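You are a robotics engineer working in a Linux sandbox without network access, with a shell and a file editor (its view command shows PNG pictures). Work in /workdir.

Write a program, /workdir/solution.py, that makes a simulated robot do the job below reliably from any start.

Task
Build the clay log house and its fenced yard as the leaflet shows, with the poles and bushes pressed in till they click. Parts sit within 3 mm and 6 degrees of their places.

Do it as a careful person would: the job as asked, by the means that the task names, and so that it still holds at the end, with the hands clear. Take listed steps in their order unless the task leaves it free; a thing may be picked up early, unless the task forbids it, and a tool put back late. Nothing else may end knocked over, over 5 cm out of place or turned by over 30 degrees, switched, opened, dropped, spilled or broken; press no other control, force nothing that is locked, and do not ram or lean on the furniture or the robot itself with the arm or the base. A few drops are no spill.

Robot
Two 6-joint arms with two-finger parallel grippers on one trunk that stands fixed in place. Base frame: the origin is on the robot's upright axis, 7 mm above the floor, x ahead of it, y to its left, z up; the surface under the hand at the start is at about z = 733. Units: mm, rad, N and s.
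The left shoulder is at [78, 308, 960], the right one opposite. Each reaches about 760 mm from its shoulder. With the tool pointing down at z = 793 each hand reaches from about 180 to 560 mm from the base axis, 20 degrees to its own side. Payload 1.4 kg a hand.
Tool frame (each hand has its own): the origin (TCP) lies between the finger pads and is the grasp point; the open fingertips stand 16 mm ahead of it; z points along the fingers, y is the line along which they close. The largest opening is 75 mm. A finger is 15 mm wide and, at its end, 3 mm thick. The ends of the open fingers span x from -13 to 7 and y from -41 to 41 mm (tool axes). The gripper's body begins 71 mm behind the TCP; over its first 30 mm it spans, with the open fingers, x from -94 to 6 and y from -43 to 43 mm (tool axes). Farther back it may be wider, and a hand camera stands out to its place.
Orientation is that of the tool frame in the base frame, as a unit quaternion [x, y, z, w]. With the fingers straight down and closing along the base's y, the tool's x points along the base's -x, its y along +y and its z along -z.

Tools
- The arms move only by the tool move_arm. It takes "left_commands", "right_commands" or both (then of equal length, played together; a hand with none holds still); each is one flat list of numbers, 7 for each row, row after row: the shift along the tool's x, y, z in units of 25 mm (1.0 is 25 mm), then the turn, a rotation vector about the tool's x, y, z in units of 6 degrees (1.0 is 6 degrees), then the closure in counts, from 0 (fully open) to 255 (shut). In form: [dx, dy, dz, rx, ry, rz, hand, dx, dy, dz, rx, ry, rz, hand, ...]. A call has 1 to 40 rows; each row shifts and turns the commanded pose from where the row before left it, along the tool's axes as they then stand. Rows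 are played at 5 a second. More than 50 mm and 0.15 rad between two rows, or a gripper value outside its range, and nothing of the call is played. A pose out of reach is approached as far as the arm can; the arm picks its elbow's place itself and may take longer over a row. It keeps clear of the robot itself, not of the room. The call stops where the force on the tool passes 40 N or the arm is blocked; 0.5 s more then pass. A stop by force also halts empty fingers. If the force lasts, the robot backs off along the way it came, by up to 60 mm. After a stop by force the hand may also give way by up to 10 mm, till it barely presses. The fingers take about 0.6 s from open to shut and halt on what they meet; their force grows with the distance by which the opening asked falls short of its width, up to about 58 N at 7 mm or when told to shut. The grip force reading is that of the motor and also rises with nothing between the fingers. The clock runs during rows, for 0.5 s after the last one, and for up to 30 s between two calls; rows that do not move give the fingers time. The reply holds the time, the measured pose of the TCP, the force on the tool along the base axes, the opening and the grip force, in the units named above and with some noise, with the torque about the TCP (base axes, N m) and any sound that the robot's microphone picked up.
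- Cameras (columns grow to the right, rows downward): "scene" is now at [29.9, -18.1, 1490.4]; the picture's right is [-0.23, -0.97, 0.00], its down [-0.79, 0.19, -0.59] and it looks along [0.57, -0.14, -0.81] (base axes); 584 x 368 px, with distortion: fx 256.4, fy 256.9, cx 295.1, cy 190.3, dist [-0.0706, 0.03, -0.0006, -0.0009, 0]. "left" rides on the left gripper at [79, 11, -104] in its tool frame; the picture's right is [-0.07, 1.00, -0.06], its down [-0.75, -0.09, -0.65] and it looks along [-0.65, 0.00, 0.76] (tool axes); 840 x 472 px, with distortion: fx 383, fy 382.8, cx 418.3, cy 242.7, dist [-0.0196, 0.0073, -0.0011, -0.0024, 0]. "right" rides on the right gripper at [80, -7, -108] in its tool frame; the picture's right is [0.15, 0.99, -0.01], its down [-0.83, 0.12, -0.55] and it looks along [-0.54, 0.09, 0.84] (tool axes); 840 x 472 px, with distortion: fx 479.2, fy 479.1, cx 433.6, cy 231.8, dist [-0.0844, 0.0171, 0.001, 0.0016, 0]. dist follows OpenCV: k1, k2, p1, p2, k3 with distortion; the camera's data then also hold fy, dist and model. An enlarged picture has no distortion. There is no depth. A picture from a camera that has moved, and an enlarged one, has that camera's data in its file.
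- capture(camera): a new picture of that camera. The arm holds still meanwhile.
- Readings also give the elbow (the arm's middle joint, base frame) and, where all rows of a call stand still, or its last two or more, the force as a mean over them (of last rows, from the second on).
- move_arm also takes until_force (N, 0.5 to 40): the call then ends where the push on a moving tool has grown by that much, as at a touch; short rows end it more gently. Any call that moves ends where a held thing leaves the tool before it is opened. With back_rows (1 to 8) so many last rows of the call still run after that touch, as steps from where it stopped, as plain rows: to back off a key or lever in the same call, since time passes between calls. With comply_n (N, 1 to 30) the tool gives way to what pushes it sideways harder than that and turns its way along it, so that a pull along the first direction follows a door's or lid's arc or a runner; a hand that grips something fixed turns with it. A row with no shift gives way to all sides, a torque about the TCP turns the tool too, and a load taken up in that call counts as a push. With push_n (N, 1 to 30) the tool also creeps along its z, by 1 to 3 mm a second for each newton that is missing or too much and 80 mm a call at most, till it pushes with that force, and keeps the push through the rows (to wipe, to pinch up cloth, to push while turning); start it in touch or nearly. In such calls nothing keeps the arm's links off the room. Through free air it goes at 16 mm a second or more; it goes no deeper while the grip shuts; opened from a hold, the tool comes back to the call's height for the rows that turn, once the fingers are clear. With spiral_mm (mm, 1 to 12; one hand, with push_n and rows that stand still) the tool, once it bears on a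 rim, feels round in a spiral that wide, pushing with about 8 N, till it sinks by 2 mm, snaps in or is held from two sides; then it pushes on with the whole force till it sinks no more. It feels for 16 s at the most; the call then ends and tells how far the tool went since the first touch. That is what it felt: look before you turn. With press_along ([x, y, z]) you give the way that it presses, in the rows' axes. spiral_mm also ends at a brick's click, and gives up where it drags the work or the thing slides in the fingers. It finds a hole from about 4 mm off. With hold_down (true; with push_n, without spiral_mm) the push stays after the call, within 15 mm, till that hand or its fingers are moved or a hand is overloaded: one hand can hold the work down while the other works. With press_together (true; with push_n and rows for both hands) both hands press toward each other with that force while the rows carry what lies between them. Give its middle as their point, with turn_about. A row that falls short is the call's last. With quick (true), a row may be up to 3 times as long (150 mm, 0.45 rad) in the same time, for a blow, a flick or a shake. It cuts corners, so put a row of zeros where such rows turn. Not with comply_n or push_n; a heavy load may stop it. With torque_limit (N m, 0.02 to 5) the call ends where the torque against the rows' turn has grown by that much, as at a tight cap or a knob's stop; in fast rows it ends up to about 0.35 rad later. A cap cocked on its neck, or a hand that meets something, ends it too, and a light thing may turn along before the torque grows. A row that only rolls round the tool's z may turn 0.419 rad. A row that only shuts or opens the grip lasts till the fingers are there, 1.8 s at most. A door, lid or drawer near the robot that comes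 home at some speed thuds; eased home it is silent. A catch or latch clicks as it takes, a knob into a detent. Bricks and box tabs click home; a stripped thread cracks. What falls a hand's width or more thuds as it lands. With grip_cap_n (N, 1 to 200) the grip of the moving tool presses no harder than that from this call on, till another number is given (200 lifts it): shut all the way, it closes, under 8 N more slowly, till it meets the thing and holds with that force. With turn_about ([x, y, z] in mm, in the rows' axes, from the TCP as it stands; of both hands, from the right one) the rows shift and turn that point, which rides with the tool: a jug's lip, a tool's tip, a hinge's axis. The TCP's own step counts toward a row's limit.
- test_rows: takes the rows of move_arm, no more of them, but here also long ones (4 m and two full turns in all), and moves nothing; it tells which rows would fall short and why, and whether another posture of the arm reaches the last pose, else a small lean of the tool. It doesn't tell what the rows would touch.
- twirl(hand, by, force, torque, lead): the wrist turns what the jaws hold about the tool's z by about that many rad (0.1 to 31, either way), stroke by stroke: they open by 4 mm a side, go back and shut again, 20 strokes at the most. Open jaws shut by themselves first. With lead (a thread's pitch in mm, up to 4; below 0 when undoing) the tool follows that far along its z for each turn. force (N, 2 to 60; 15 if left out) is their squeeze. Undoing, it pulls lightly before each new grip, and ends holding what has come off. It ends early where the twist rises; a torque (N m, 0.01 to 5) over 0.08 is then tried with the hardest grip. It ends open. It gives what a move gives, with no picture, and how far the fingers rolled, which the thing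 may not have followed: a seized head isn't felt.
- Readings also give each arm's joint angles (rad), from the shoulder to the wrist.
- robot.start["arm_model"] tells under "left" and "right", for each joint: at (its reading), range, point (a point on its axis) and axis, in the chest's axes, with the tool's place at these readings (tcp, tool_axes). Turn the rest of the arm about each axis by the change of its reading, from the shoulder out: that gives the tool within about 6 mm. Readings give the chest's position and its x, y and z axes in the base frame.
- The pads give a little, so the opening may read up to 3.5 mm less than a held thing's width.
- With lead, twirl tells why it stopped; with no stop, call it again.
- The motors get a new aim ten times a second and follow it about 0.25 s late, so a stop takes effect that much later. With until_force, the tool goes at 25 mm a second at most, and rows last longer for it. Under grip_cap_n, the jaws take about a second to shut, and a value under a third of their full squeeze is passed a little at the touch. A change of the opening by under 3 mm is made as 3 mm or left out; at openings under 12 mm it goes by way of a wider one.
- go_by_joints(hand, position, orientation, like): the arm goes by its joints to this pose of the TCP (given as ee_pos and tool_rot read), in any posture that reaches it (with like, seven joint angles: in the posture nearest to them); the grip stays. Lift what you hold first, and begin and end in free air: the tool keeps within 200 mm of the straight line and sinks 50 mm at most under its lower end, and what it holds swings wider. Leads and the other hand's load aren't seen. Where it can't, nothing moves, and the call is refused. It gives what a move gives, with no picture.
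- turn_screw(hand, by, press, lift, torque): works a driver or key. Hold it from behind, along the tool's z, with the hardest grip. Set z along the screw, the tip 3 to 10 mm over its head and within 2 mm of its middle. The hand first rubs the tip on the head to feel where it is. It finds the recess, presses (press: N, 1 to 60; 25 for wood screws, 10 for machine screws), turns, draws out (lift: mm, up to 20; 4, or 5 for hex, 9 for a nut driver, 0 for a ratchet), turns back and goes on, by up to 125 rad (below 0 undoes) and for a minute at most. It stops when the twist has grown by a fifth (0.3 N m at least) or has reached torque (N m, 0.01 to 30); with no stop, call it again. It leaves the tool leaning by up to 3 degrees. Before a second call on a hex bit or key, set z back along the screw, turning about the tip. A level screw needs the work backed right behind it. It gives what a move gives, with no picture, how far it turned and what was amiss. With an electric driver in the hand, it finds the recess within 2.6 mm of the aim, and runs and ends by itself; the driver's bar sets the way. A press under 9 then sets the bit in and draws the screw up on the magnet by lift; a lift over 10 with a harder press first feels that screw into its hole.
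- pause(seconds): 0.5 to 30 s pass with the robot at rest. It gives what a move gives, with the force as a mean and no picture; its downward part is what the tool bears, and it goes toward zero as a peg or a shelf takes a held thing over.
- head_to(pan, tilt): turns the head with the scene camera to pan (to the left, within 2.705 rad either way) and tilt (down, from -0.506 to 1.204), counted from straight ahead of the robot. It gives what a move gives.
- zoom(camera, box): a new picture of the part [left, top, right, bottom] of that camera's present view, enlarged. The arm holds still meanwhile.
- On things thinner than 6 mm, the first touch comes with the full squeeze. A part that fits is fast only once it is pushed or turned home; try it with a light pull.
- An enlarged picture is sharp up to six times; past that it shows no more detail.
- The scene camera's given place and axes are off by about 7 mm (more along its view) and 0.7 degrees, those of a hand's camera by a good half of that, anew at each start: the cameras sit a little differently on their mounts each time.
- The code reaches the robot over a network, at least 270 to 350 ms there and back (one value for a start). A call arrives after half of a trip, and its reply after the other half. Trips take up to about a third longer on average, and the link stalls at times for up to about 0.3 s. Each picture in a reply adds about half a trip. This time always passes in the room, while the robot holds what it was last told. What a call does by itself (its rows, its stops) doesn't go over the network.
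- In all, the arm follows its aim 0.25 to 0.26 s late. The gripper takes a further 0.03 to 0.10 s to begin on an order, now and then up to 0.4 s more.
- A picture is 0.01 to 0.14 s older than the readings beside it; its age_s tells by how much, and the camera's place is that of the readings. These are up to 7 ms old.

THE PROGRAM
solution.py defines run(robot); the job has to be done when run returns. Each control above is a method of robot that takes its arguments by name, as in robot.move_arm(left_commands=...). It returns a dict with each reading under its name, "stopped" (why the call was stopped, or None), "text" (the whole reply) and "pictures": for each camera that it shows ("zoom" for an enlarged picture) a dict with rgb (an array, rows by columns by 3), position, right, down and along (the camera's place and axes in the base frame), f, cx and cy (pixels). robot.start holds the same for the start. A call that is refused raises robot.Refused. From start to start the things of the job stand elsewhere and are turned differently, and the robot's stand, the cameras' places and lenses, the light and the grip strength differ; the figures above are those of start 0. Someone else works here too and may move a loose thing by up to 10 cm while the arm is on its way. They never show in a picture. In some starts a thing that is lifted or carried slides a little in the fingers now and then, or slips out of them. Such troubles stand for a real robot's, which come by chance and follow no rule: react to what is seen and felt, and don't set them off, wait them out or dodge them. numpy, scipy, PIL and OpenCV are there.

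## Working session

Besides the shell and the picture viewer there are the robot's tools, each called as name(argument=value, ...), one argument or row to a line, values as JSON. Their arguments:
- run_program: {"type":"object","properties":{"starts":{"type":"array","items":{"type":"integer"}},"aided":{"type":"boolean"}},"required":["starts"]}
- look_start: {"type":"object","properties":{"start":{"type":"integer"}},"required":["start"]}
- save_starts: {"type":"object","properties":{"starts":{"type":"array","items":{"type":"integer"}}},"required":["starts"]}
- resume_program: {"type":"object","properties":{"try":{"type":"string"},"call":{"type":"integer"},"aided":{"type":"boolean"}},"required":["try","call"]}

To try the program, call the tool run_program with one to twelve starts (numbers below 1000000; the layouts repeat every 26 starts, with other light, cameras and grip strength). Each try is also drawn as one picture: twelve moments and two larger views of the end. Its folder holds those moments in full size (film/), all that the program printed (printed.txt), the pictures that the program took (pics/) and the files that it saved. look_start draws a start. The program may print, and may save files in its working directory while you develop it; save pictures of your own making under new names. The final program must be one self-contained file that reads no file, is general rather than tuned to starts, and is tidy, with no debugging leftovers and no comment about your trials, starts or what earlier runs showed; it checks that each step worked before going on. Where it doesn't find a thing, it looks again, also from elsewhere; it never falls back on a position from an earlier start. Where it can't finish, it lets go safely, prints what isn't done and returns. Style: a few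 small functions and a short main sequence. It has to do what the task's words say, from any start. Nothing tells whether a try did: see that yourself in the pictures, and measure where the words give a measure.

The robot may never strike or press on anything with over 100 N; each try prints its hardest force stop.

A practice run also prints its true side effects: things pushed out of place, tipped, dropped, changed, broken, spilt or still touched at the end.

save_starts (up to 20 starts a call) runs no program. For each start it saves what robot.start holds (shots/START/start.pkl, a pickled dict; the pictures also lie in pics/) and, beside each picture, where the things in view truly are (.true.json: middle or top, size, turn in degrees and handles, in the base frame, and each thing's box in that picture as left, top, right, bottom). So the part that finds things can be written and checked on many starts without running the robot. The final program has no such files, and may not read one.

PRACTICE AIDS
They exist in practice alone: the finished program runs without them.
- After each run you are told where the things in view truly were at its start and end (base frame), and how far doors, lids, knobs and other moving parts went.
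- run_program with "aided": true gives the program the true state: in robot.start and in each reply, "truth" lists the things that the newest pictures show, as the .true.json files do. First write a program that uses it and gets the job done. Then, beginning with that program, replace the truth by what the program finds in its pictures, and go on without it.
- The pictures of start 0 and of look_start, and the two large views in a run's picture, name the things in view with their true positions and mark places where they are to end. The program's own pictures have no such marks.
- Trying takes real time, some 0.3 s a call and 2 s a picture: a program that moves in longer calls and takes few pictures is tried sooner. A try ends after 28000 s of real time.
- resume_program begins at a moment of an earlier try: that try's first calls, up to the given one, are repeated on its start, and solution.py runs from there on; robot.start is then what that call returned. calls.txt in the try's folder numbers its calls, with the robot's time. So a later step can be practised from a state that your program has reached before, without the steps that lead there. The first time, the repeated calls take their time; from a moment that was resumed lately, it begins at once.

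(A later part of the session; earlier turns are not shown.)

```bash
cd /workdir && cat src/a_geometry.py src/b_parts.py
```

```text
"""Builds the clay log house and its fenced yard, in the leaflet's order.

The head camera finds the lawn and the parts. The lawn's speckles then serve as the target that calibrates both
arms and that ties each close picture to the work. One hand carries a part, the other watches it from the side.
Lengths are in mm, joint angles in rad, other angles in degrees. Poses are 4 x 4 matrices.
"""
from collections import Counter, namedtuple
from contextlib import suppress
from functools import cached_property, lru_cache
from itertools import chain, permutations, product

import cv2
import numpy as np
from numpy.linalg import inv, norm
from scipy.optimize import least_squares
from scipy.spatial.transform import Rotation


class Trouble(Exception):
    """A step did not work out."""


class Lost(Trouble):
    """Something is not where it was thought to be."""


class Stuck(Trouble):
    """The arms have no way to do a step."""


# ---------------------------------------------------------------- poses

def shift(x=0.0, y=0.0, z=0.0):
    pose = np.eye(4)
    pose[:3, 3] = x, y, z
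    return pose


def turn(axis, degrees):
    i, j = {'x': (1, 2), 'y': (2, 0), 'z': (0, 1)}[axis]
    pose, angle = np.eye(4), np.radians(degrees)
    pose[i, i] = pose[j, j] = np.cos(angle)
    pose[j, i], pose[i, j] = np.sin(angle), -np.sin(angle)
    return pose


def twist(vector):
    """The pose that a shift and a rotation vector stand for."""
    pose = shift(*vector[:3])
    pose[:3, :3] = cv2.Rodrigues(np.radians(vector[3:6]))[0]
    return pose


def untwist(pose):
    return np.r_[pose[:3, 3], np.degrees(Rotation.from_matrix(pose[:3, :3]).as_rotvec())]


def apply(pose, points):
    return np.asarray(points, float) @ pose[:3, :3].T + pose[:3, 3]


def nudged(pose, vector):
    """The pose, shifted and turned about its own origin along the outer axes."""
    return shift(*pose[:3, 3]) @ twist(vector) @ shift(*-pose[:3, 3]) @ pose


def difference(pose, other):
    """The nudge that takes other to pose."""
    return np.r_[pose[:3, 3] - other[:3, 3], untwist(pose @ inv(other))[3:]]


def heading(vector):
    return np.degrees(np.arctan2(vector[1], vector[0]))


def upright(pose):
    return shift(*pose[:3, 3]) @ turn('z', heading(pose[:, 0]))


def unit(vectors):
    return vectors / np.maximum(norm(vectors, axis=-1, keepdims=True), 1e-9)


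DOWN = turn('y', 180)


# ---------------------------------------------------------------- the parts
# A shape is a list of convex pieces, each given by its corner points. A part's x runs along it, its y through it
# and its z upward, from the middle of the face on which it sits.

def rod(start, end, radius, cap, flat=1.0):
    """A bar along x or z with rounded ends; flat narrows it across y."""
    start, end = np.array(start, float), np.array(end, float)
    along, angles = unit(end - start), np.radians(np.arange(0, 360, 22.5))
    ring = radius * (np.outer(np.cos(angles), (0, 1, 0)) + flat * np.outer(np.sin(angles), np.cross(along, (0, 1, 0))))
    return np.vstack([tip + sign * along * cap * inset + ring * (1 - cap / radius * lack)
                      for tip, sign in ((start, 1), (end, -1)) for inset, lack in ((0, 0.8), (0.3, 0.27), (0.85, 0))])


def block(xs, ys, zs):
    return np.array(list(product(xs, ys, zs)), float)


def prism(outline, half):
    return np.array([(x, y, z) for x, z in outline for y in (-half, half)], float)


def logs(start, end, *courses):
    return [rod((start, 0, 9 * k + 4.5), (end, 0, 9 * k + 4.5), 5.5, 3.8, 0.85) for k in courses]


def peg(x, length):
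    return rod((x, 0, -length), (x, 0, 2), 3, 1.8)


def fence(half, pickets):
    return ([rod((x, 0, 0), (x, 0, 31), 4.5, 3) for x in (-half, half)]
            + [rod((x, 0, 3.5), (x, 0, 27.5), 3.2, 2.8) for x in pickets]
            + [rod((-half, 0, z), (half, 0, z), 1.8, 1) for z in (10.5, 21.5)])


def gable_top():
    return ([prism([(side * 52, 27), (side * 5.5, 62.5), (side * 5.5, 27)], 5.1) for side in (-1, 1)]
            + [block((-6, 6), (-5, 5), (27, 56))])


def roof_slopes():
    outline = np.array([(60.6, 0), (63, 3.3), (0, 51), (0, 45.7)])
    return [prism(outline * (side, 1), 25)[:, [1, 0, 2]] for side in (-1, 1)]


def roof_moss():
    outline = np.array([(59, 6), (60.5, 8), (5, 49.5), (5, 46.5)])
    verges = [prism(outline * (side, 1), 2.5)[:, [1, 0, 2]] + (22.5, 0, 0) for side in (-1, 1)]
    return [np.vstack([block((-25, 25), (-6, 6), (48, 60)), block((-23, 23), (-4, 4), (62.3,))]), *verges]


def directions(count):
    """Unit vectors, spread evenly from straight up to straight down."""
    up, around = np.linspace(1, -1, count), 2.39996 * np.arange(count)
    return np.c_[np.sqrt(1 - up ** 2) * np.cos(around), np.sqrt(1 - up ** 2) * np.sin(around), up]


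def patch(x, y, half_x, half_y):
    return block((x - half_x, x + half_x), (y - half_y, y + half_y), (RACK_TOP,))


RACK_TOP, LAWN_THICKNESS = 14, 18
HALVES = {'lawn': (95, 100), 'wall rack': (140, 120), 'yard rack': (140, 120)}
BALL_MIDDLE = shift(z=10.8)
BALL_LYING = shift(z=12) @ turn('y', 51) @ inv(BALL_MIDDLE)
ROSES = np.array([apply(turn('z', 30 * k) @ turn('y', slope), (0, 0, 11.38))
                  for k, slope in enumerate([0] + [47.3, 88.6] * 6)])
SLOTS = list(product((-68, 68), (-87, -29, 29, 87)))
WALLS = ('lower side wall', 'window wall', 'plain end wall', 'doorway wall', 'gable')
SHAPES = {  # pieces by their stuff; later ones show in front of earlier ones
    'lower side wall': {'clay': logs(-43, 43, 0, 1, 2) + logs(-27, 27, 3)},
    'window wall': {'clay': logs(-43, 43, 0, 1) + logs(-27, 27, 2)},
    'plain end wall': {'clay': logs(-36, 36, 0, 1, 2) + logs(-52, 52, 3)},
    'doorway wall': {'clay': logs(-36, -11, 0, 1, 2) + logs(11, 36, 0, 1, 2) + logs(-52, 52, 3)},
    'gable': {'clay': logs(-36, 36, 0, 1) + logs(-52, 52, 2) + gable_top()},
    'door': {'dark': [block((-10, 10), (-3, 3), (-8, 26))]},
    'short fence': {'wood': [peg(-19, 8), peg(19, 8)], 'fence': fence(19, [0])},
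    'long fence': {'wood': [peg(-36, 8), peg(36, 8)], 'fence': fence(36, [-12, 12])},
    'pole': {'wood': [peg(0, 7)], 'dark': [rod((0, 0, 0), (0, 0, 42), 6, 2.5), rod((0, 0, 40), (0, 0, 60), 6, 4)],
             'fence': [rod((0, 0, 41.5), (0, 0, 48.5), 6.7, 1)]},
    'bush': {'wood': [peg(0, 7)], 'roses': [apply(BALL_MIDDLE, 11.7 * directions(200))]},
    'beam': {'wood': [rod((-47.5, 0, 5), (47.5, 0, 5), 5, 1)]},
    'roof half': {'tile': roof_slopes(), 'moss': roof_moss()},
    'wall rack': {'wood': [patch(0, 0, 140, 120)], 'dark': [patch(x, y, 53, 6.2) for x, y in SLOTS]},
    'yard rack': {'wood': [patch(0, 0, 140, 120)],
                  'dark': [patch(78.5, -37.5, 49, 3), patch(25.5, -91.5, 3, 3), patch(90.5, -91.5, 3, 3)]},
    'lawn': {'moss': [block((-95, 95), (-100, 100), (-LAWN_THICKNESS, 0))]},
    'dowel': {'wood': [rod((0, 0, 0), (0, 0, 60), 2, 2)]},
    'table': {'wood': [block((0, 1000), (-900, 900), (-300, 0))]},
    'trunk': {'dark': [block((-100, 165), (-415, 415), (700, 897))]},
    'neck': {'dark': [block((-100, 60), (-70, 70), (897, 1500))]},
    'room wall': {'paint': [block((-700, 700), (0, 500), (-500, 900))]},
}
TONES = {  # least and most redness and brightness, beside the lawn's
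    'clay': ((0.7, -0.35), (1.3, 0)), 'fence': ((0.55, -0.2), (1.1, 0.3)), 'dark': ((0.45, -0.6), (1, -0.15)),
    'wood': ((0.35, -0.05), (0.75, 0.3)), 'tile': ((0.45, -0.3), (1, 0.1)), 'moss': ((-0.2, -0.2), (0.15, 0.1)),
    'roses': ((0, -0.2), (1.1, 0.15))}
SEATS = {  # where parts stand in the racks
    'wall rack': [(WALLS, shift(x, y, 5)) for x, y in SLOTS],
    'yard rack': [((kind,), shift(x, y, RACK_TOP)) for kind, xs, y in (
        ('long fence', (-85, 20), 15.5), ('door', (108,), 15.5), ('short fence', (-102, -24.5), -39),
        ('pole', (-99, -44), -91.5)) for x in xs],
}


def pair(x, y, z=0, yaw=0):
    return [shift(side * x, y, z) @ turn('z', yaw) for side in (-1, 1)]


STEPS = [  # the leaflet's steps: each part with its place on the lawn
    [('lower side wall', place) for place in pair(42, 38, 0, 90)],
    [('door', shift(0, 5))],
    [('doorway wall', shift(0, 5)), ('plain end wall', shift(0, 71))],
    [('short fence', place) for place in pair(43, -86)] + [('long fence', place) for place in pair(82, -12, 0, 90)],
    [('bush', place) for place in pair(42, -48)] + [('pole', place) for place in pair(82, 84)],
    [('window wall', place) for place in pair(42, 38, 36, 90)],
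    [('gable', shift(0, y, 36)) for y in (5, 71)],
    [('beam', shift(0, 38, 92) @ turn('z', 90))],
    [('roof half', shift(0, 38 + side * 26, 57) @ turn('z', side * 90)) for side in (-1, 1)],
]
KIT = [kind for step in STEPS for kind, _ in step]
STANDING = {  # what stays up on a flat top, with the turns in which to look for it
    'roof half': range(0, 360, 8), **dict.fromkeys(WALLS, range(0, 180, 4)), 'beam': range(0, 180, 3), 'bush': [0]}
FALLEN = {  # the pitches and rolls in which a part comes to rest on a flat top
    **dict.fromkeys(KIT, ((0, 90),)), **dict.fromkeys(WALLS, ((0, 0), (0, 90))),
    'roof half': ((0, 0), (-90, 0), (90, 0), (0, -137), (0, 137)), 'pole': ((90, 0),), 'beam': ((0, 0),), 'bush': ((51, 0),)}


def pieces_of(kind, pose):
    return [apply(pose, piece) for pieces in SHAPES[kind].values() for piece in pieces]


@lru_cache(None)
def marks(kind):
    """Points spread over a part."""
    points = np.hstack([np.linspace(piece, piece.mean(0), 6) for piece in pieces_of(kind, np.eye(4))]).reshape(-1, 3)
    chosen, distances = [], 1000 - points[:, 2]
    while distances.max() > 9:
        chosen.append(points[distances.argmax()])
        distances = np.minimum(distances, norm(points - chosen[-1], axis=1))
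    return np.array(chosen)


def grounded(kind, pose):
    """The pose, shifted so that the part touches the ground with its middle over the origin."""
    return shift(*-apply(pose, marks(kind).mean(0))[:2], -np.vstack(pieces_of(kind, pose))[:, 2].min()) @ pose


def attitudes(kind, tilts, step):
    """Poses of a part on the ground at these pitches and rolls, turned all round."""
    rests = [grounded(kind, turn('y', pitch) @ turn('x', roll)) for pitch, roll in tilts]
    return [turn('z', yaw) @ rest for rest in rests for yaw in range(0, 360, 45 if kind == 'bush' else step)]


class Thing:
    def __init__(self, kind, pose):
        self.kind, self.pose = kind, pose

    @property
    def pieces(self):
        return pieces_of(self.kind, self.pose)

    @property
    def points(self):
        return apply(self.pose, marks(self.kind))

    @property
    def middle(self):
        return self.points.mean(0)


def all_pieces(things):
    return [piece for thing in things for piece in thing.pieces]
```

```bash
cd /workdir && cat src/c_views.py src/d_outlines.py
```

```text
# ---------------------------------------------------------------- pictures

class View:
    """A picture without distortion, with its lens matrix and its camera's pose."""

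    def __init__(self, rgb, lens, pose):
        self.rgb, self.lens, self.pose = rgb, lens, pose
        self.cover = self.grass = None  # what hides the thing sought; the lawn's colour in this picture's light

    @cached_property
    def colours(self):
        """Redness, blueness and, with less weight, brightness; shade changes them little."""
        return np.log(blur(self.rgb, 0.6) + 12) @ np.float32([[1, -1, 0], [0, -0.7, 0.7], [0.15, 0.2, 0.05]]).T

    def mask(self, pieces):
        image = np.zeros(self.rgb.shape[:2], np.uint8)
        for piece in pieces:
            if apply(inv(self.pose), piece)[:, 2].min() > 5:
                cv2.fillConvexPoly(image, cv2.convexHull(self.project(piece).round().astype(np.int32)), 1)
        return image

    def hide(self, pieces):
        """Marks what other things take up of the picture."""
        self.cover = cv2.dilate(self.mask(pieces), np.ones((5, 5)))

    def project(self, points):
        rays = apply(inv(self.pose), points) @ self.lens.T
        return rays[..., :2] / np.maximum(rays[..., 2:], 5)

    def ray(self, pixels):
        pixels = np.asarray(pixels, float)
        return unit(np.insert(pixels, 2, 1, -1) @ inv(self.lens).T @ self.pose[:3, :3].T)

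    def ground(self, point, height):
        """Where the line of sight through a point comes to a height."""
        sight = point - self.pose[:3, 3]
        return point + sight * (height - point[2]) / sight[2]

    def scale(self, point):
        """Pixels to the mm at a point."""
        return self.lens[0, 0] / max(apply(inv(self.pose), point)[2], 20)

    def flat(self, plane, half, step):
        """The picture laid onto a square of a plane, and the map from there to its own pixels."""
        grid = [[step, 0, -half], [0, step, -half], [0, 0, 1]]
        mapping = self.lens @ (inv(self.pose) @ plane)[:3, [0, 1, 3]] @ grid
        size = round(2 * half / step) + 1
        flags = cv2.INTER_LINEAR | cv2.WARP_INVERSE_MAP
        return cv2.warpPerspective(self.rgb, mapping, (size, size), flags=flags), mapping

    def locate(self, points, pixels, guess, level):
        """The pose, near a guess, of a board whose points show at these pixels; it lies about like the pose level."""
        def misfits(change):
            pose = guess @ twist(change)
            return np.r_[(self.project(apply(pose, points)) - pixels).ravel(), 100 * pose[:3, 2] @ level[:3, :2]]

        return guess @ twist(least_squares(misfits, np.zeros(6), loss='soft_l1').x)


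def as_view(picture):
    pose = shift(*picture['position'])
    pose[:3, :3] = Rotation.from_matrix(np.c_[picture['right'], picture['down'], picture['along']]).as_matrix()
    lens = np.array([[picture['f'], 0, picture['cx']], [0, picture['f'], picture['cy']], [0, 0, 1]])
    return View(picture['rgb'], lens, pose)


def enlarge(robot, camera, whole, point, times):
    """A new picture round a point, so many times larger than the camera's whole view."""
    size = np.array(robot.start['pictures'][camera]['rgb'].shape[1::-1])
    half = size / 2 / np.clip(times, 1, 6)
    middle = np.clip(whole.project(point), half, size - half)
    box = np.r_[middle - half, middle + half].round(2).tolist()
    return as_view(robot.zoom(camera=camera, box=box)['pictures']['zoom'])


def blur(image, sigma):
    return cv2.GaussianBlur(image.astype(np.float32), (0, 0), sigma)


def sample(image, pixels, outside=0):
    pixels = np.asarray(pixels, np.float32)
    values = cv2.remap(image, pixels.reshape(len(pixels), -1, 2), None, cv2.INTER_LINEAR, borderValue=outside)
    return values.reshape(pixels.shape[:-1] + image.shape[2:])


def summit(scores):
    """Column and row of the highest score, to a fraction of a pixel."""
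    inner = scores[1:-1, 1:-1]
    row, column = np.add(np.unravel_index(inner.argmax(), inner.shape), 1)
    before, top, after = np.c_[scores[row, column - 1:column + 2], scores[row - 1:row + 2, column]]
    return [column, row] + vertex(before, top, after)


def vertex(before, top, after):
    return np.clip((before - after) / (2 * np.minimum(before - 2 * top + after, -1e-6)), -1, 1)


def through(mapping, pixels):
    return cv2.perspectiveTransform(np.array([pixels], float), mapping)[0]


class Head:
    """The scene camera."""

    def __init__(self, robot):
        self.robot, self.correction = robot, np.eye(4)
        robot.head_to(pan=0, tilt=1.05)
        self.whole = self.overview()

    def overview(self):
        rows, columns = self.robot.start['pictures']['scene']['rgb'].shape[:2]
        return as_view(self.robot.zoom(camera='scene', box=[0, 0, columns, rows])['pictures']['zoom'])

    def look(self, point, times):
        view = enlarge(self.robot, 'scene', self.whole, point, times)
        view.pose = self.correction @ view.pose
        return view

    def plan(self, height):
        whole = self.overview()
        whole.pose = self.correction @ whole.pose
        return plan_of(whole, lambda point: self.look(point, 4), height)


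def plan_of(whole, look, height):
    """The table as if a camera looked straight down on it, at 1 mm a pixel, pieced together from enlarged pictures."""
    x, y, z = whole.pose[:3, 3]
    lens = np.array([[z - height, 0, 800 - y], [0, z - height, 880 - x], [0, 0, 1]])
    plan = View(None, lens, shift(x, y, z) @ turn('z', 90) @ DOWN)
    wide, _ = repaint(whole, plan)
    plan.rgb, best = wide.copy(), 0
    for point in product((270, 500, 720), (-520, -160, 200, 560), [height]):
        if sample(wide, plan.project([point])).any():
            tile, margin = repaint(look(point), plan)
            tile = np.dstack([matched(tile[..., k], wide[..., k], margin > 8) for k in range(3)])
            plan.rgb[margin > best] = tile[margin > best]
            best = np.maximum(best, margin)
    return plan


def repaint(view, plan):
    """A picture turned into the plan's, and how far each pixel lies from its border."""
    mapping = view.lens @ view.pose[:3, :3].T @ plan.pose[:3, :3] @ inv(plan.lens)
    margin = cv2.distanceTransform(np.pad(np.ones(np.subtract(view.rgb.shape[:2], 4), np.uint8), 2), cv2.DIST_C, 3)
    flags = cv2.INTER_LINEAR | cv2.WARP_INVERSE_MAP
    return [cv2.warpPerspective(image, mapping, (1520, 730), flags=flags) for image in (view.rgb, margin)]


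def matched(channel, model, where):
    """A colour channel, exposed like the model's."""
    gain = np.median((model[where] + 1.0) / (channel[where] + 1.0))
    return np.clip(channel * gain, 0, 255).astype(np.uint8)


# ---------------------------------------------------------------- the lawn

HOLES = np.array([(side * x, y, 0.0) for side in (-1, 1)
                  for x, y in ((62, -86), (24, -86), (82, -48), (42, -48), (82, 24), (82, 84))])
STONES = np.array([(1.5, -88, 0), (-1.5, -66, 0), (1.5, -44, 0), (-1.5, -22, 0)])
DOWELS = np.array([(x, y, 0.0) for x in (-42, 42) for y in (5, 71)])
GRAIN = 0.4  # mm a pixel in maps of the lawn


def speckles(rgb):
    light = np.log(rgb[..., :2].sum(2) + 20.0)
    return np.clip(blur(light, 0.8) - blur(light, 3), -0.15, 0.15)


def spot_lawn(view):
    """Roughly where the lawn's top is: the greenest square, with its stones to the front."""
    plane, half, step = shift(450, 0, 755), 400, 2
    rgb = view.flat(plane, half, step)[0] + 10.0
    green = blur(np.log(rgb[..., 1] / rgb[..., 0]) + 0.3 * np.log(rgb[..., 1] / rgb[..., 2]), 1.5)
    _, level, _, (column, row) = cv2.minMaxLoc(cv2.blur(green, (75, 75)))
    mask = (green > (level + np.median(green)) / 2).astype(np.uint8)
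    labels = cv2.connectedComponents(cv2.morphologyEx(mask, cv2.MORPH_OPEN, np.ones((9, 9))))[1]
    counts = np.bincount(labels[max(row - 30, 0):row + 30, max(column - 30, 0):column + 30].ravel(), minlength=2)
    middle, size, angle = cv2.minAreaRect(np.argwhere(labels == counts[1:].argmax() + 1)[:, ::-1])
    if not 160 < step * min(size) <= step * max(size) < 250:
        raise Trouble('the lawn is not in sight')
    poses = [plane @ shift(*np.multiply(middle, step) - half) @ turn('z', angle + k) for k in (0, 90, 180, 270)]
    spots = [((apply(inv(plane) @ pose, STONES) + half) / step).round().astype(int) for pose in poses]
    return poses[np.argmin([green[at[:, 1], at[:, 0]].mean() for at in spots])]


class Lawn(Thing):
    """The lawn's pose, and the pattern of its grass by which any picture of it is located."""

    def __init__(self, head):
        super().__init__('lawn', spot_lawn(head.whole))
        view = head.look(self.pose[:3, 3], 5.5)
        self.pose = spot_lawn(view)
        for reach in (20, 6, 3):
            self.pose = self.by_holes(view, reach)
        self.pattern = speckles(view.flat(self.pose, 100, GRAIN)[0])

    def by_holes(self, view, reach):
        rgb, mapping = view.flat(self.pose, 120, GRAIN)
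        shade = np.clip(rgb[..., 1] / cv2.medianBlur(rgb[..., 1], 51).clip(1), 0.45, 0.9).astype(np.float32)
        hole = blur(np.hypot(*np.mgrid[-14:15, -14:15]) > 3.35 / GRAIN, 1)
        scores = cv2.matchTemplate(shade, hole, cv2.TM_CCOEFF_NORMED)
        corners = ((HOLES[:, :2] + 120) / GRAIN).round().astype(int) - 14 - reach
        found = [summit(scores[j:j + 2 * reach + 1, i:i + 2 * reach + 1]) + (i + 14, j + 14) for i, j in corners]
        pose = self.agreed(view, HOLES, found, mapping, self.pose, 3, 7)
        if pose is None:
            raise Trouble("the lawn's holes are not in sight")
        return pose

    def agreed(self, view, points, found, mapping, guess, slack, quorum):
        """The pose on which most of the matches agree, or None."""
        if len(points) < quorum:
            return None
        points, found = np.array(points, float), np.array(found, float)
        good = cv2.findHomography(points[:, :2] / GRAIN, found, cv2.RANSAC, slack, maxIters=5000)[1].ravel() > 0
        if good.sum() < quorum or np.linalg.eigvalsh(np.cov(points[good, :2].T))[0] < 40:
            return None
        return view.locate(points[good], through(mapping, found[good]), guess, self.pose)

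    def by_patches(self, view, guess, reach, slack):
        rgb, mapping = view.flat(guess, 100 + reach * GRAIN, GRAIN)
        seen, points, found = speckles(rgb), [], []
        for j, i in product(range(6, 464, 19), range(18, 452, 18)):
            patch = self.pattern[j:j + 33, i:i + 33]
            scores = cv2.matchTemplate(seen[j:j + 33 + 2 * reach, i:i + 33 + 2 * reach], patch, cv2.TM_CCOEFF_NORMED)
            if patch.std() > 0.015 and 0.55 < scores[1:-1, 1:-1].max() < 0.999:
                points.append(((i + 16) * GRAIN - 100, (j + 16) * GRAIN - 100, 0))
                found.append(summit(scores) + (i + 16, j + 16))
        return self.agreed(view, points, found, mapping, guess, slack, 16)

    def by_keypoints(self, view):
        rgb, mapping = view.flat(self.pose, 260, GRAIN)
        sift = cv2.SIFT_create(8000)
        (known, marks), (seen, candidates) = [sift.detectAndCompute((128 + 800 * image).astype(np.uint8), None)
                                              for image in (self.pattern, speckles(rgb))]
        if len(seen) < 20:
            return None
        pairs = [a for a, b in cv2.BFMatcher().knnMatch(marks, candidates, 2) if a.distance < 0.8 * b.distance]
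        points = [(*np.multiply(known[pair.queryIdx].pt, GRAIN) - 100, 0) for pair in pairs]
        return self.agreed(view, points, [seen[pair.trainIdx].pt for pair in pairs], mapping, self.pose, 4, 10)

    def seen_in(self, view):
        """The lawn's pose as this picture has it, or None."""
        pose = self.by_patches(view, self.pose, 20, 2)
        if pose is None:
            pose = self.by_keypoints(view)
        for reach, slack in ((8, 2), (3, 1)):
            pose = None if pose is None else self.by_patches(view, pose, reach, slack)
        return pose


# ---------------------------------------------------------------- finding shapes by their outlines
# Below the height called foot, along its own z, a shape is hidden in a slot or a hole.

WHOLE = -100


def outline(view, kind, pose, spacing, foot=WHOLE):
    """Points along a shape's outline in a picture, with their outward directions there and their stuff."""
    stuffs = np.array([k for k, pieces in enumerate(SHAPES[kind].values()) for _ in pieces])
    scale, points, normals, owners, hulls = view.scale(pose[:3, 3]), [], [], [], []
    for owner, corners in enumerate(pieces_of(kind, pose)):
        pixels = view.project(corners)
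        order = cv2.convexHull(pixels.astype(np.float32), returnPoints=False).ravel()
        sides = pixels[np.roll(order, -1)] - pixels[order]
        run = np.cumsum([0, *norm(sides, axis=1)])
        share, side = np.modf(np.interp(np.arange(1e-3, run[-1], spacing * scale), run, range(len(run))))
        side, outward = side.astype(int), unit(sides[:, ::-1] * (1, -1))
        start, end = corners[order[side]], corners[np.roll(order, -1)[side]]
        points.append(start + share[:, None] * (end - start))
        normals.append(outward[side])
        owners += [owner] * len(side)
        hulls.append((outward, (outward * pixels[order]).sum(1)))
    points, normals, owners = np.vstack(points), np.vstack(normals), np.array(owners)
    beside, free = view.project(points) + 0.8 * scale * normals, apply(inv(pose), points)[:, 2] > foot
    for owner, (outward, levels) in enumerate(hulls):
        free &= ((beside @ outward.T - levels).max(1) > 0.1 * scale) | (stuffs[owners] > stuffs[owner])
    return points[free], normals[free], stuffs[owners[free]]


@lru_cache(4)
def edge_field(view, shrink, pixel):
    """The direction of the edge at each pixel of the shrunken picture, as a vector at the doubled angle."""
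    colours = blur(cv2.resize(view.colours, None, fx=shrink, fy=shrink, interpolation=cv2.INTER_AREA), 0.6)
    down, right = np.gradient(colours, pixel, axis=(0, 1))
    field = np.dstack([(right ** 2 - down ** 2).sum(2), 2 * (right * down).sum(2)])
    field /= (right ** 2 + down ** 2).sum(2, keepdims=True) + 0.018 ** 2
    return field.astype(np.float32)


def sweep(view, kind, poses, reach, pixel, foot=WHOLE):
    """Slides the outline from each pose by up to so many mm; gives for each the best score, with its pose."""
    shrink = 1 / pixel / view.scale(poses[0][:3, 3])
    field, steps, found = edge_field(view, shrink, pixel).copy(), int(reach / pixel) + 1, []
    field[cv2.resize(view.cover, field.shape[1::-1]) > 0] = 0
    for pose in poses:
        points, normals, _ = outline(view, kind, pose, pixel, foot)
        pixels = (view.project(points) * shrink + (shrink - 1) / 2).round().astype(int)
        low, size = pixels.min(0), np.ptp(pixels, axis=0) + 1
        template = np.zeros((size[1], size[0], 2), np.float32)
        np.add.at(template, tuple((pixels - low).T[::-1]), np.c_[normals ** 2 @ (1, -1), 2 * normals.prod(1)])
        start = np.clip(low - steps, -size // 2, field.shape[1::-1])
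        span = np.maximum(np.minimum(low + steps, field.shape[1::-1] - size // 2) - start, 2) + size
        window = cv2.warpAffine(field, np.c_[np.eye(2), -start], span.tolist(), flags=cv2.INTER_NEAREST)
        scores = cv2.matchTemplate(window, template, cv2.TM_CCORR) / len(points)
        sight = points.mean(0) - view.pose[:3, 3]
        ray = view.ray(view.project(points.mean(0)) + (start + summit(scores) - low) / shrink)
        found.append((scores.max(), shift(*ray * (sight[2] / ray[2] if ray[2] < -0.3 else norm(sight)) - sight) @ pose))
    return found


def best_first(options):
    return sorted(options, key=lambda option: -option[0])


def search(view, kind, poses, reach, pixel=1.5, foot=WHOLE):
    return best_first(sweep(view, kind, poses, reach, pixel, foot))


def edges_near(view, kind, pose, foot, reach):
    """For each point of the visible outline, how far outside it the shape's colour ends, and how clearly."""
    scale = view.scale(pose[:3, 3])
    points, normals, stuffs = outline(view, kind, pose, 1.2, foot)
    pixels = view.project(points)
    free = sample(view.cover, pixels + normals * scale, 1) == 0
    points, normals, stuffs, pixels = points[free], normals[free], stuffs[free], pixels[free]
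    if len(points) == 0:
        return points, normals, np.zeros(0), np.zeros(0)
    step = max(0.2, 0.5 / scale)
    count = int(reach / step) + 5
    offsets = step * np.arange(-count, count + 1)
    profiles = sample(view.colours, pixels[:, None] + scale * offsets[:, None] * normals[:, None])
    unlike = np.zeros(profiles.shape[:2])
    for stuff in set(stuffs):
        own = profiles[stuffs == stuff]
        inner = own[:, abs(offsets + 1.5).argmin()]
        tones = np.array_split(inner[inner[:, 0].argsort()], 3 if list(SHAPES[kind])[stuff] == 'roses' else 1)
        unlike[stuffs == stuff] = np.min([norm(own - np.median(tone, 0), axis=2) for tone in tones if len(tone)], 0)
    rise = unlike[:, 5:-1] - unlike[:, 1:-5]
    before, top, after = rise[:, :-2], rise[:, 1:-1].clip(0), rise[:, 2:]
    clear = (top >= np.maximum(before, after)) * top / (top + 0.08) / (1 + (unlike[:, :-8] / 0.4) ** 2)
    best = np.arange(len(points)), (clear / (1 + (offsets[4:-4] / reach) ** 2)).argmax(1)
    return points, normals, offsets[4:-4][best[1]] + step * vertex(before[best], top[best], after[best]), clear[best]


def fit(views, kind, guess, spread, foot=WHOLE):
    """The pose that best suits the pictures and a guess with this spread, and how much of the outline shows."""
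    pose, firmness = guess, np.diag(1.0 / np.square(spread))
    for reach in (4, 3, 2, 1.5):
        slopes, offsets, clear = [], [], []
        for view in views:
            points, normals, gaps, strengths = edges_near(view, kind, pose, foot, reach)
            own = apply(inv(pose), points)
            moves = [view.project(apply(pose @ twist(0.01 * axis), own)) - view.project(points) for axis in np.eye(6)]
            slopes.append((moves * normals).sum(2).T / 0.01 / view.scale(pose[:3, 3]))
            offsets.append(gaps)
            clear.append(strengths)
        slopes, offsets, clear = np.vstack(slopes), np.concatenate(offsets), np.concatenate(clear)
        change, pull = np.zeros(6), firmness @ untwist(inv(pose) @ guess)
        for slack in reach * np.array([1, 0.5, 0.35, 0.35]):
            weighted = slopes.T * clear / (1 + ((offsets - slopes @ change) / slack) ** 2) ** 2 * 2
            change = np.linalg.solve(weighted @ slopes + firmness, weighted @ offsets + pull)
        pose = pose @ twist(change)
    return (clear * (abs(offsets - slopes @ change) < 1)).sum() / (len(clear) + 10), pose


def rose_hearts(view, middle):
    """The pixels of the pale dots amid red that show round a point, the clearest first."""
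    scale, angles = view.scale(middle), np.radians(np.arange(0, 360, 30))
    pale = blur(np.log(view.rgb[..., 2] + 20.0), 0.6 * scale)
    dots = pale - blur(pale, 1.5 * scale)
    peaks = np.argwhere(((dots == cv2.dilate(dots, np.ones((9, 9)))) & (dots > 0.12))[1:-1, 1:-1])[:, ::-1] + 1
    found = []
    for column, row in peaks[norm(peaks - view.project(middle), axis=1) < 28 * scale]:
        petals = sample(view.colours, (column, row) + 1.9 * scale * np.c_[np.cos(angles), np.sin(angles)])[:, 0]
        if np.percentile(petals, 75) > view.colours[row, column, 0] + 0.4:
            found.append((dots[row, column], summit(dots[row - 1:row + 2, column - 1:column + 2]) + (column - 1, row - 1)))
    return np.array([pixel for _, pixel in best_first(found)[:10]]).reshape(-1, 2)


def bush_in(view, guess, spread):
    """How well a bush shows near a guess, and its pose by the pattern of its roses."""
    def misses(pose):
        roses = apply(pose @ BALL_MIDDLE, ROSES)
        facing = unit(ROSES) @ unit(apply(inv(pose @ BALL_MIDDLE), view.pose[:3, 3]))
        gaps = (view.project(roses)[:, None] - hearts) / view.scale(middle)
        return gaps[range(len(ROSES)), norm(gaps, axis=2).argmin(1)], (2.5 * facing - 0.75).clip(0, 1)

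    def misfits(change):
        gaps, shown = misses(rough @ twist(change))
        return np.r_[(gaps.T * shown).ravel() / 0.05, ((rough @ twist(change) @ BALL_MIDDLE)[:3, 3] - middle) / spread]

    middle = (guess @ BALL_MIDDLE)[:3, 3]
    hearts, options = rose_hearts(view, middle), [(0, guess)]
    triples = [three for three in map(np.array, permutations(hearts, 3)) if np.ptp(three, axis=0).max() < 13 * view.scale(middle)]
    for three, corners in product(triples, ([0, 1, 3], [1, 2, 3], [2, 3, 4])):
        for turned, shifted in zip(*cv2.solveP3P(ROSES[corners], three, view.lens, None, cv2.SOLVEPNP_AP3P)[1:]):
            pose = view.pose @ twist(np.r_[shifted, np.degrees(turned)].ravel())
            if norm(pose[:3, 3] - middle) < 40:
                gaps, shown = misses(pose @ inv(BALL_MIDDLE))
                options.append((shown @ np.interp(norm(gaps, axis=1), (0, 1), (0.1, -0.05)), pose @ inv(BALL_MIDDLE)))
    score, rough = best_first(options)[0]
    if score < 0.15:
        return 0, guess
    pose = rough @ twist(least_squares(misfits, np.zeros(6), loss='cauchy', f_scale=2).x) @ BALL_MIDDLE
    axis = np.cross(guess[:3, 2], pose[:3, 2])
    tilt = unit(axis) * np.degrees(np.arctan2(norm(axis), guess[:3, 2] @ pose[:3, 2]))
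    return score, nudged(guess @ BALL_MIDDLE, np.r_[pose[:3, 3] - middle, tilt]) @ inv(BALL_MIDDLE)
```

```bash
cd /workdir && cat src/e_arm.py 
```

```text
# ---------------------------------------------------------------- the arms

UPPER_ARM, FOREARM, FOREARM_BEND, WRIST = 264, 252.24, 0.2402, 74
HAND, CAMERA = shift(44, 0, 166.3), (85, 0, -115)
JOINT_LOW = np.array([-2.58, -1.53, 0.3, -1.53, 0.04, -2.05])
JOINT_HIGH = np.array([3.0, 2.05, 3.05, 1.53, 3.1, 2.05])
STIFFNESS = np.array([80e3, 80e3, 80e3, 10e3, 10e3, 10e3])  # N mm / rad
LAG = np.array([0.005, 0.013, 0.006, 0.006, 0.010, 0.007])  # by which friction holds the joints back
RUN_UP = np.array([0.012, 0, 0.012, 0.025, 0.025, 0.025])  # which gets them all moving
PLAY = np.array([0.0015, 0.004, 0.002, 0.008, 0.008, 0.005])  # within which it is of no use to correct them


class Arm:
    """One arm with its gripper and camera. Poses and angles are the true ones unless they are called read."""

    def __init__(self, robot, name):
        self.robot, self.name = robot, name
        self.side = 1 if name == 'right' else -1
        self.shoulder = self.read_shoulder = np.array([60, -300 * self.side, 960.0])
        self.offsets = np.zeros(6)
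        self.opening = 75
        self.note(robot.start)
        self.command = self.read
        camera = as_view(robot.start['pictures'][name])
        self.lens = camera.lens
        self.mount = self.read_mount = inv(self.read) @ camera.pose

    def links(self, angles):
        """The shoulder, the elbow and the two wrist joints."""
        slopes = np.cumsum(angles[1:4]) - [0, FOREARM_BEND, 0]
        steps = np.c_[np.sin(slopes), np.zeros(3), np.cos(slopes)] * [[UPPER_ARM], [FOREARM], [WRIST]]
        swing = turn('z', np.degrees(self.side * angles[0]))
        return self.shoulder + apply(swing, np.cumsum([(20, 0, 0), *steps], 0))

    def forward(self, angles):
        swing, *pitches, lean, roll = np.degrees(angles)
        wrist = shift(*self.links(angles)[-1]) @ turn('z', self.side * swing) @ turn('y', sum(pitches))
        return wrist @ turn('x', self.side * (lean - 90)) @ turn('z', self.side * roll) @ HAND

    def inverse(self, pose):
        """The joint angles for a pose; one that is too far off is drawn in at its height."""
        x, y, z = apply(pose, -HAND[:3, 3]) - self.shoulder
        axes = turn('z', -heading((x, y))) @ pose
        pitch = np.arctan2(axes[0, 2], axes[2, 2]) % (2 * np.pi)
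        up = np.clip(z - WRIST * np.cos(pitch), -500, 500)
        out = min(np.hypot(x, y) - 20 - WRIST * np.sin(pitch), np.sqrt(513 ** 2 - up ** 2))
        bend = np.arccos(max((out ** 2 + up ** 2 - UPPER_ARM ** 2 - FOREARM ** 2) / (2 * UPPER_ARM * FOREARM), -1))
        upper = np.arctan2(out, up) - np.arctan2(FOREARM * np.sin(bend), UPPER_ARM + FOREARM * np.cos(bend))
        lean, roll = -np.arcsin(np.clip(axes[1, 2], -1, 1)), np.arctan2(axes[1, 0], axes[1, 1])
        return np.array([self.side * np.arctan2(y, x), upper, bend + FOREARM_BEND,
                         pitch - upper - bend - FOREARM_BEND, np.pi / 2 + self.side * lean, self.side * roll])

    def slack(self, pose):
        """How many mm a pose lies within the arm's reach; a joint's limit counts like a lever of 200 mm."""
        angles = self.inverse(pose)
        links = self.links(angles)
        stretch = 506 - norm(links[2] - links[0]) - norm(links[3] - apply(pose, -HAND[:3, 3]))
        spare = norm(np.linspace(links[0], links[1], 9) - apply(pose, CAMERA), axis=1).min() - 85
        return min(stretch, spare, 200 * (np.minimum(angles - JOINT_LOW, JOINT_HIGH - angles).min() - 0.08))

    def jacobian(self, angles, held=np.eye(4)):
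        """How a pose that rides with the tool is nudged by each joint."""
        here = self.forward(angles) @ held
        return np.array([difference(self.forward(angles + step) @ held, here) for step in 1e-5 * np.eye(6)]).T / 1e-5

    def adjust(self, errors):
        """Takes on the errors of the six joints (degrees), of the camera's mount (a twist) and of the shoulder."""
        self.offsets, self.mount = np.radians(errors[:6]), self.read_mount @ twist(errors[6:12])
        change = self.read_shoulder + errors[12:] - self.shoulder
        self.shoulder = self.shoulder + change
        self.read, self.command = shift(*change) @ self.read, shift(*change) @ self.command

    def note(self, reply):
        self.reply = reply
        self.read = self.forward(np.delete(reply[self.name + '_joint angles'], 2))
        self.read[:3, 3] = reply[self.name + '_ee_pos'] + self.shoulder - self.read_shoulder
        self.width = reply[self.name + '_grip_width']

    @property
    def angles(self):
        return self.inverse(self.read) + self.offsets

    @property
    def pose(self):
        return self.forward(self.angles)

    @property
    def aim(self):
        """The joint angles last commanded."""
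        return self.inverse(self.command) + self.offsets

    def jump(self, angles):
        """Goes quickly by the joints through free air."""
        target = self.forward(angles - self.offsets)
        position = target[:3, 3] - self.shoulder + self.read_shoulder
        try:
            self.note(self.robot.go_by_joints(hand=self.name, position=position.tolist(),
                                              orientation=Rotation.from_matrix(target[:3, :3]).as_quat().tolist(),
                                              like=np.insert(angles - self.offsets, 2, 0).tolist()))
            self.command = target
        except self.robot.Refused:
            self.play([angles])
        self.heed()

    def heed(self):
        if self.reply['stopped'] or 'out of reach' in self.reply['text']:
            self.command = self.read
            raise Trouble(self.reply['stopped']) if self.reply['stopped'] else Stuck(f'the {self.name} arm falls short')

    def play(self, path, **options):
        """Goes through a list of joint angles, one row each, or more where a step is too long for one."""
        rows = []
        for last, angles in zip([self.aim, *path], path):
            for count in range(2, 200):
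                poses = [self.forward(between - self.offsets) for between in np.linspace(last, angles, count)[1:]]
                steps = np.array([untwist(inv(a) @ b) for a, b in zip([self.command, *poses], poses)])
                if norm(steps[:, :3], axis=1).max() < 48 and norm(steps[:, 3:], axis=1).max() < 8.4:
                    break
            rows += [[*step[:3] / 25, *step[3:] / 6, round(255 * (1 - self.opening / 75))] for step in steps]
            self.command = poses[-1]
        for first in range(0, len(rows), 40):
            commands = {self.name + '_commands': np.ravel(rows[first:first + 40]).tolist()}
            self.note(self.robot.move_arm(**commands, **options))
            self.heed()

    def leading(self, angles):
        """The command that takes the joints to these angles against their friction."""
        way = np.sign(angles - self.angles)
        lead = way * np.clip((self.aim - self.angles) * way, LAG, 3 * LAG)
        return np.where(abs(angles - self.angles) > PLAY, angles + lead, self.aim)

    def straining(self, angles, force):
        """What has to be added to the command for the soft joints to exert a force."""
        return np.array(force) @ self.jacobian(angles, shift(z=12))[:3] / STIFFNESS

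    def line(self, start, goal, step, force=(0, 0, 0)):
        """Commands for a straight way, so many mm a row, at whose end the tool exerts a force."""
        change = difference(goal, start)
        shares = np.linspace(0, 1, int(max(norm(change) / step, norm(force) / 5)) + 2)
        path = np.array([self.inverse(nudged(start, change * share)) for share in shares])
        lead = LAG * np.clip(np.diff(path, axis=0) * len(path) / 0.01, -1, 1)
        return list(path[1:] + lead + np.outer(shares[1:], self.straining(path[-1], force)))

    def slide(self, goal, step=15, force=(0, 0, 0)):
        self.play(self.line(self.pose, goal, step, force))

    def settle(self, goal, within):
        """Corrects the tool's pose till it is within so many mm and degrees."""
        for _ in range(3):
            if (abs(difference(goal, self.pose)) > within).any():
                self.play([self.leading(self.inverse(goal))])

    def stroke(self, goal, length):
        """Comes straight down to a pose, always with the same run-up, so that the joints trail alike each time."""
        path = [self.inverse(shift(z=height) @ goal) for height in np.arange(0, length + 13, 4)[::-1]]
        run_up = RUN_UP * np.sign(path[0] - path[-1] + 1e-3)
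        self.jump(path[0] + run_up)
        self.play([path[1] + run_up / 2, *path[3:]])

    def set_jaws(self, opening):
        """Takes the strain off the arm, then moves the fingers."""
        strain = abs(self.aim - self.angles).max()
        if strain > 0.03 or not self.opening:
            self.play(list(np.linspace(self.aim, self.angles, int(strain / 0.06) + 2)[1:]))
        self.opening = min(opening, 75)
        self.play([self.aim])

    def haul(self, way, force):
        """Drags or pushes something over the table, with the force that it turns out to need."""
        start, way = self.pose, np.append(way, 0)
        force = force * unit(way)
        for share in [*np.linspace(0, 1, int(norm(way) / 25) + 2)[1:], 1]:
            goal = shift(*share * way) @ start
            angles = self.inverse(goal)
            self.play(list(np.linspace(self.aim, angles + self.straining(angles, force), 5)[1:]))
            force = np.clip(force + 0.12 * difference(goal, self.pose)[:3], -22, 22)

    def look(self, point, radius):
        """A new picture that shows so many mm round a point."""
        whole = View(None, self.lens, self.pose @ self.mount)
        view = enlarge(self.robot, self.name, whole, point, self.lens[1, 2] / radius / whole.scale(point))
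        self.read = shift(*self.shoulder - self.read_shoulder) @ view.pose @ inv(self.read_mount)
        view.pose = self.pose @ self.mount
        return view

    def gazing(self, point, distance, bearing, dip, roll=0):
        """The tool's pose from which the camera sees a point beyond the fingers, along a bearing and downward."""
        camera = shift(*point) @ turn('z', bearing - 90) @ turn('x', -90 - dip) @ shift(z=-distance)
        return camera @ turn('z', 180 + roll) @ turn('x', -10) @ inv(self.mount)

    @property
    def parked(self):
        return shift(330, self.shoulder[1], 1190) @ turn('y', -48) @ DOWN

    def rise(self):
        self.jump(self.inverse(self.parked))


# ---------------------------------------------------------------- calibration

FINGERTIPS = np.array([(6.3, -39, 15.7), (6.3, 39, 15.7)])


def fingertip_rays(views, tool):
    """The directions, in the camera's axes, of the tips of the open fingers, which alone are dull in all views."""
    light = np.max([blur(2.0 * view.rgb.max(2) - view.rgb.min(2), 1) for view in views], 0)
    view, rays = views[-1], []
    for tip, flank in zip(view.project(apply(tool, FINGERTIPS)), view.project(apply(tool, FINGERTIPS - (6, 0, 10)))):
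        along = unit(tip - flank)
        offset = np.dstack(np.mgrid[:light.shape[0], :light.shape[1]][::-1]) - tip
        near = norm(offset, axis=2) < 0.17 * view.lens[0, 0]
        dark = near & (light < np.percentile(light[near], (2, 50)) @ (0.6, 0.4))
        labels = cv2.connectedComponents(dark.astype(np.uint8))[1]
        finger = offset[labels == np.bincount(labels[dark]).argmax()]
        front = (finger @ along).max()
        end = finger[finger @ along > front - 0.005 * view.lens[0, 0]].mean(0)
        rays.append(view.ray(tip + end + along * (front - end @ along)) @ view.pose[:3, :3])
    return np.array(rays)


def varied_postures(arm, point, count):
    """Postures, as unlike as may be, in which the arm looks at a point from high over the table's middle."""
    postures = []
    for x, y, z, roll in product((170, 250, 330, 410), (-30, 50, 130, 210, 290), (1000, 1070, 1140), (-60, -20, 20, 60)):
        sight = point - (x, -arm.side * y, z)
        dip = np.degrees(np.arcsin(-unit(sight)[2]))
        pose = arm.gazing(point, norm(sight), heading(sight), dip, roll)
        angles = arm.inverse(pose)
        if dip > 35 and pose[2, 3] > 910 and arm.slack(pose) > 5 and abs(arm.links(angles)[:, 1]).max() < 340:
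            postures.append(angles)
    chosen = [arm.aim]
    for _ in range(count):
        chosen.append(max(postures, key=lambda angles: norm((angles - chosen) * (2, 2, 1, 1, 1, 0.4), axis=1).min()))
    return sorted(chosen[1:], key=lambda angles: angles[5])


def sightings(arm, lawn):
    """Joint readings, each with the lawn's pose in the camera's frame, and the directions of the fingertips."""
    found, tips = [], []
    for number, angles in enumerate(varied_postures(arm, lawn.pose[:3, 3], 9)):
        arm.jump(angles)
        view = arm.look(lawn.pose[:3, 3], 140)
        seen = lawn.seen_in(view)
        if seen is not None:
            found.append((arm.angles, inv(view.pose) @ seen))
        if number % 3 == 2:
            tips.append(arm.look(apply(arm.pose, FINGERTIPS.mean(0)), 38))
    if len(found) < 4:
        raise Trouble(f'the {arm.name} camera does not make out the lawn')
    rays = fingertip_rays(tips, arm.pose)
    arm.rise()
    return found, rays


def calibrate(arms, head, lawn):
    """Finds the errors of the joints' readings and of the cameras' places, with the lawn's true pose."""
    data = [sightings(arm, lawn) for arm in arms]
    by_head, level = lawn.pose, upright(lawn.pose)

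    def misfits(values):
        lawn.pose = level @ shift(*values[30:33]) @ turn('z', values[33])
        out = [values[30:] / (10, 10, 10, 0.8)]
        for arm, (found, rays), errors in zip(arms, data, values[:30].reshape(2, 15)):
            arm.adjust(errors)
            out.append(errors / np.repeat((3, 6, 0.3, 8, 1.5), (6, 3, 3, 2, 1)))
            out.append((unit(apply(inv(arm.mount), FINGERTIPS)) - rays).ravel() / 0.002)
            out += [difference(arm.forward(angles + arm.offsets), lawn.pose @ inv(arm.mount @ seen))
                    / np.repeat((1, 0.2), 3) for angles, seen in found]
        return np.concatenate(out)

    rough = least_squares(misfits, np.zeros(34), loss='soft_l1', f_scale=3, ftol=1e-3).x
    misfits(least_squares(misfits, rough, loss='cauchy', f_scale=3, ftol=1e-4).x)
    head.correction = lawn.pose @ inv(by_head)
```

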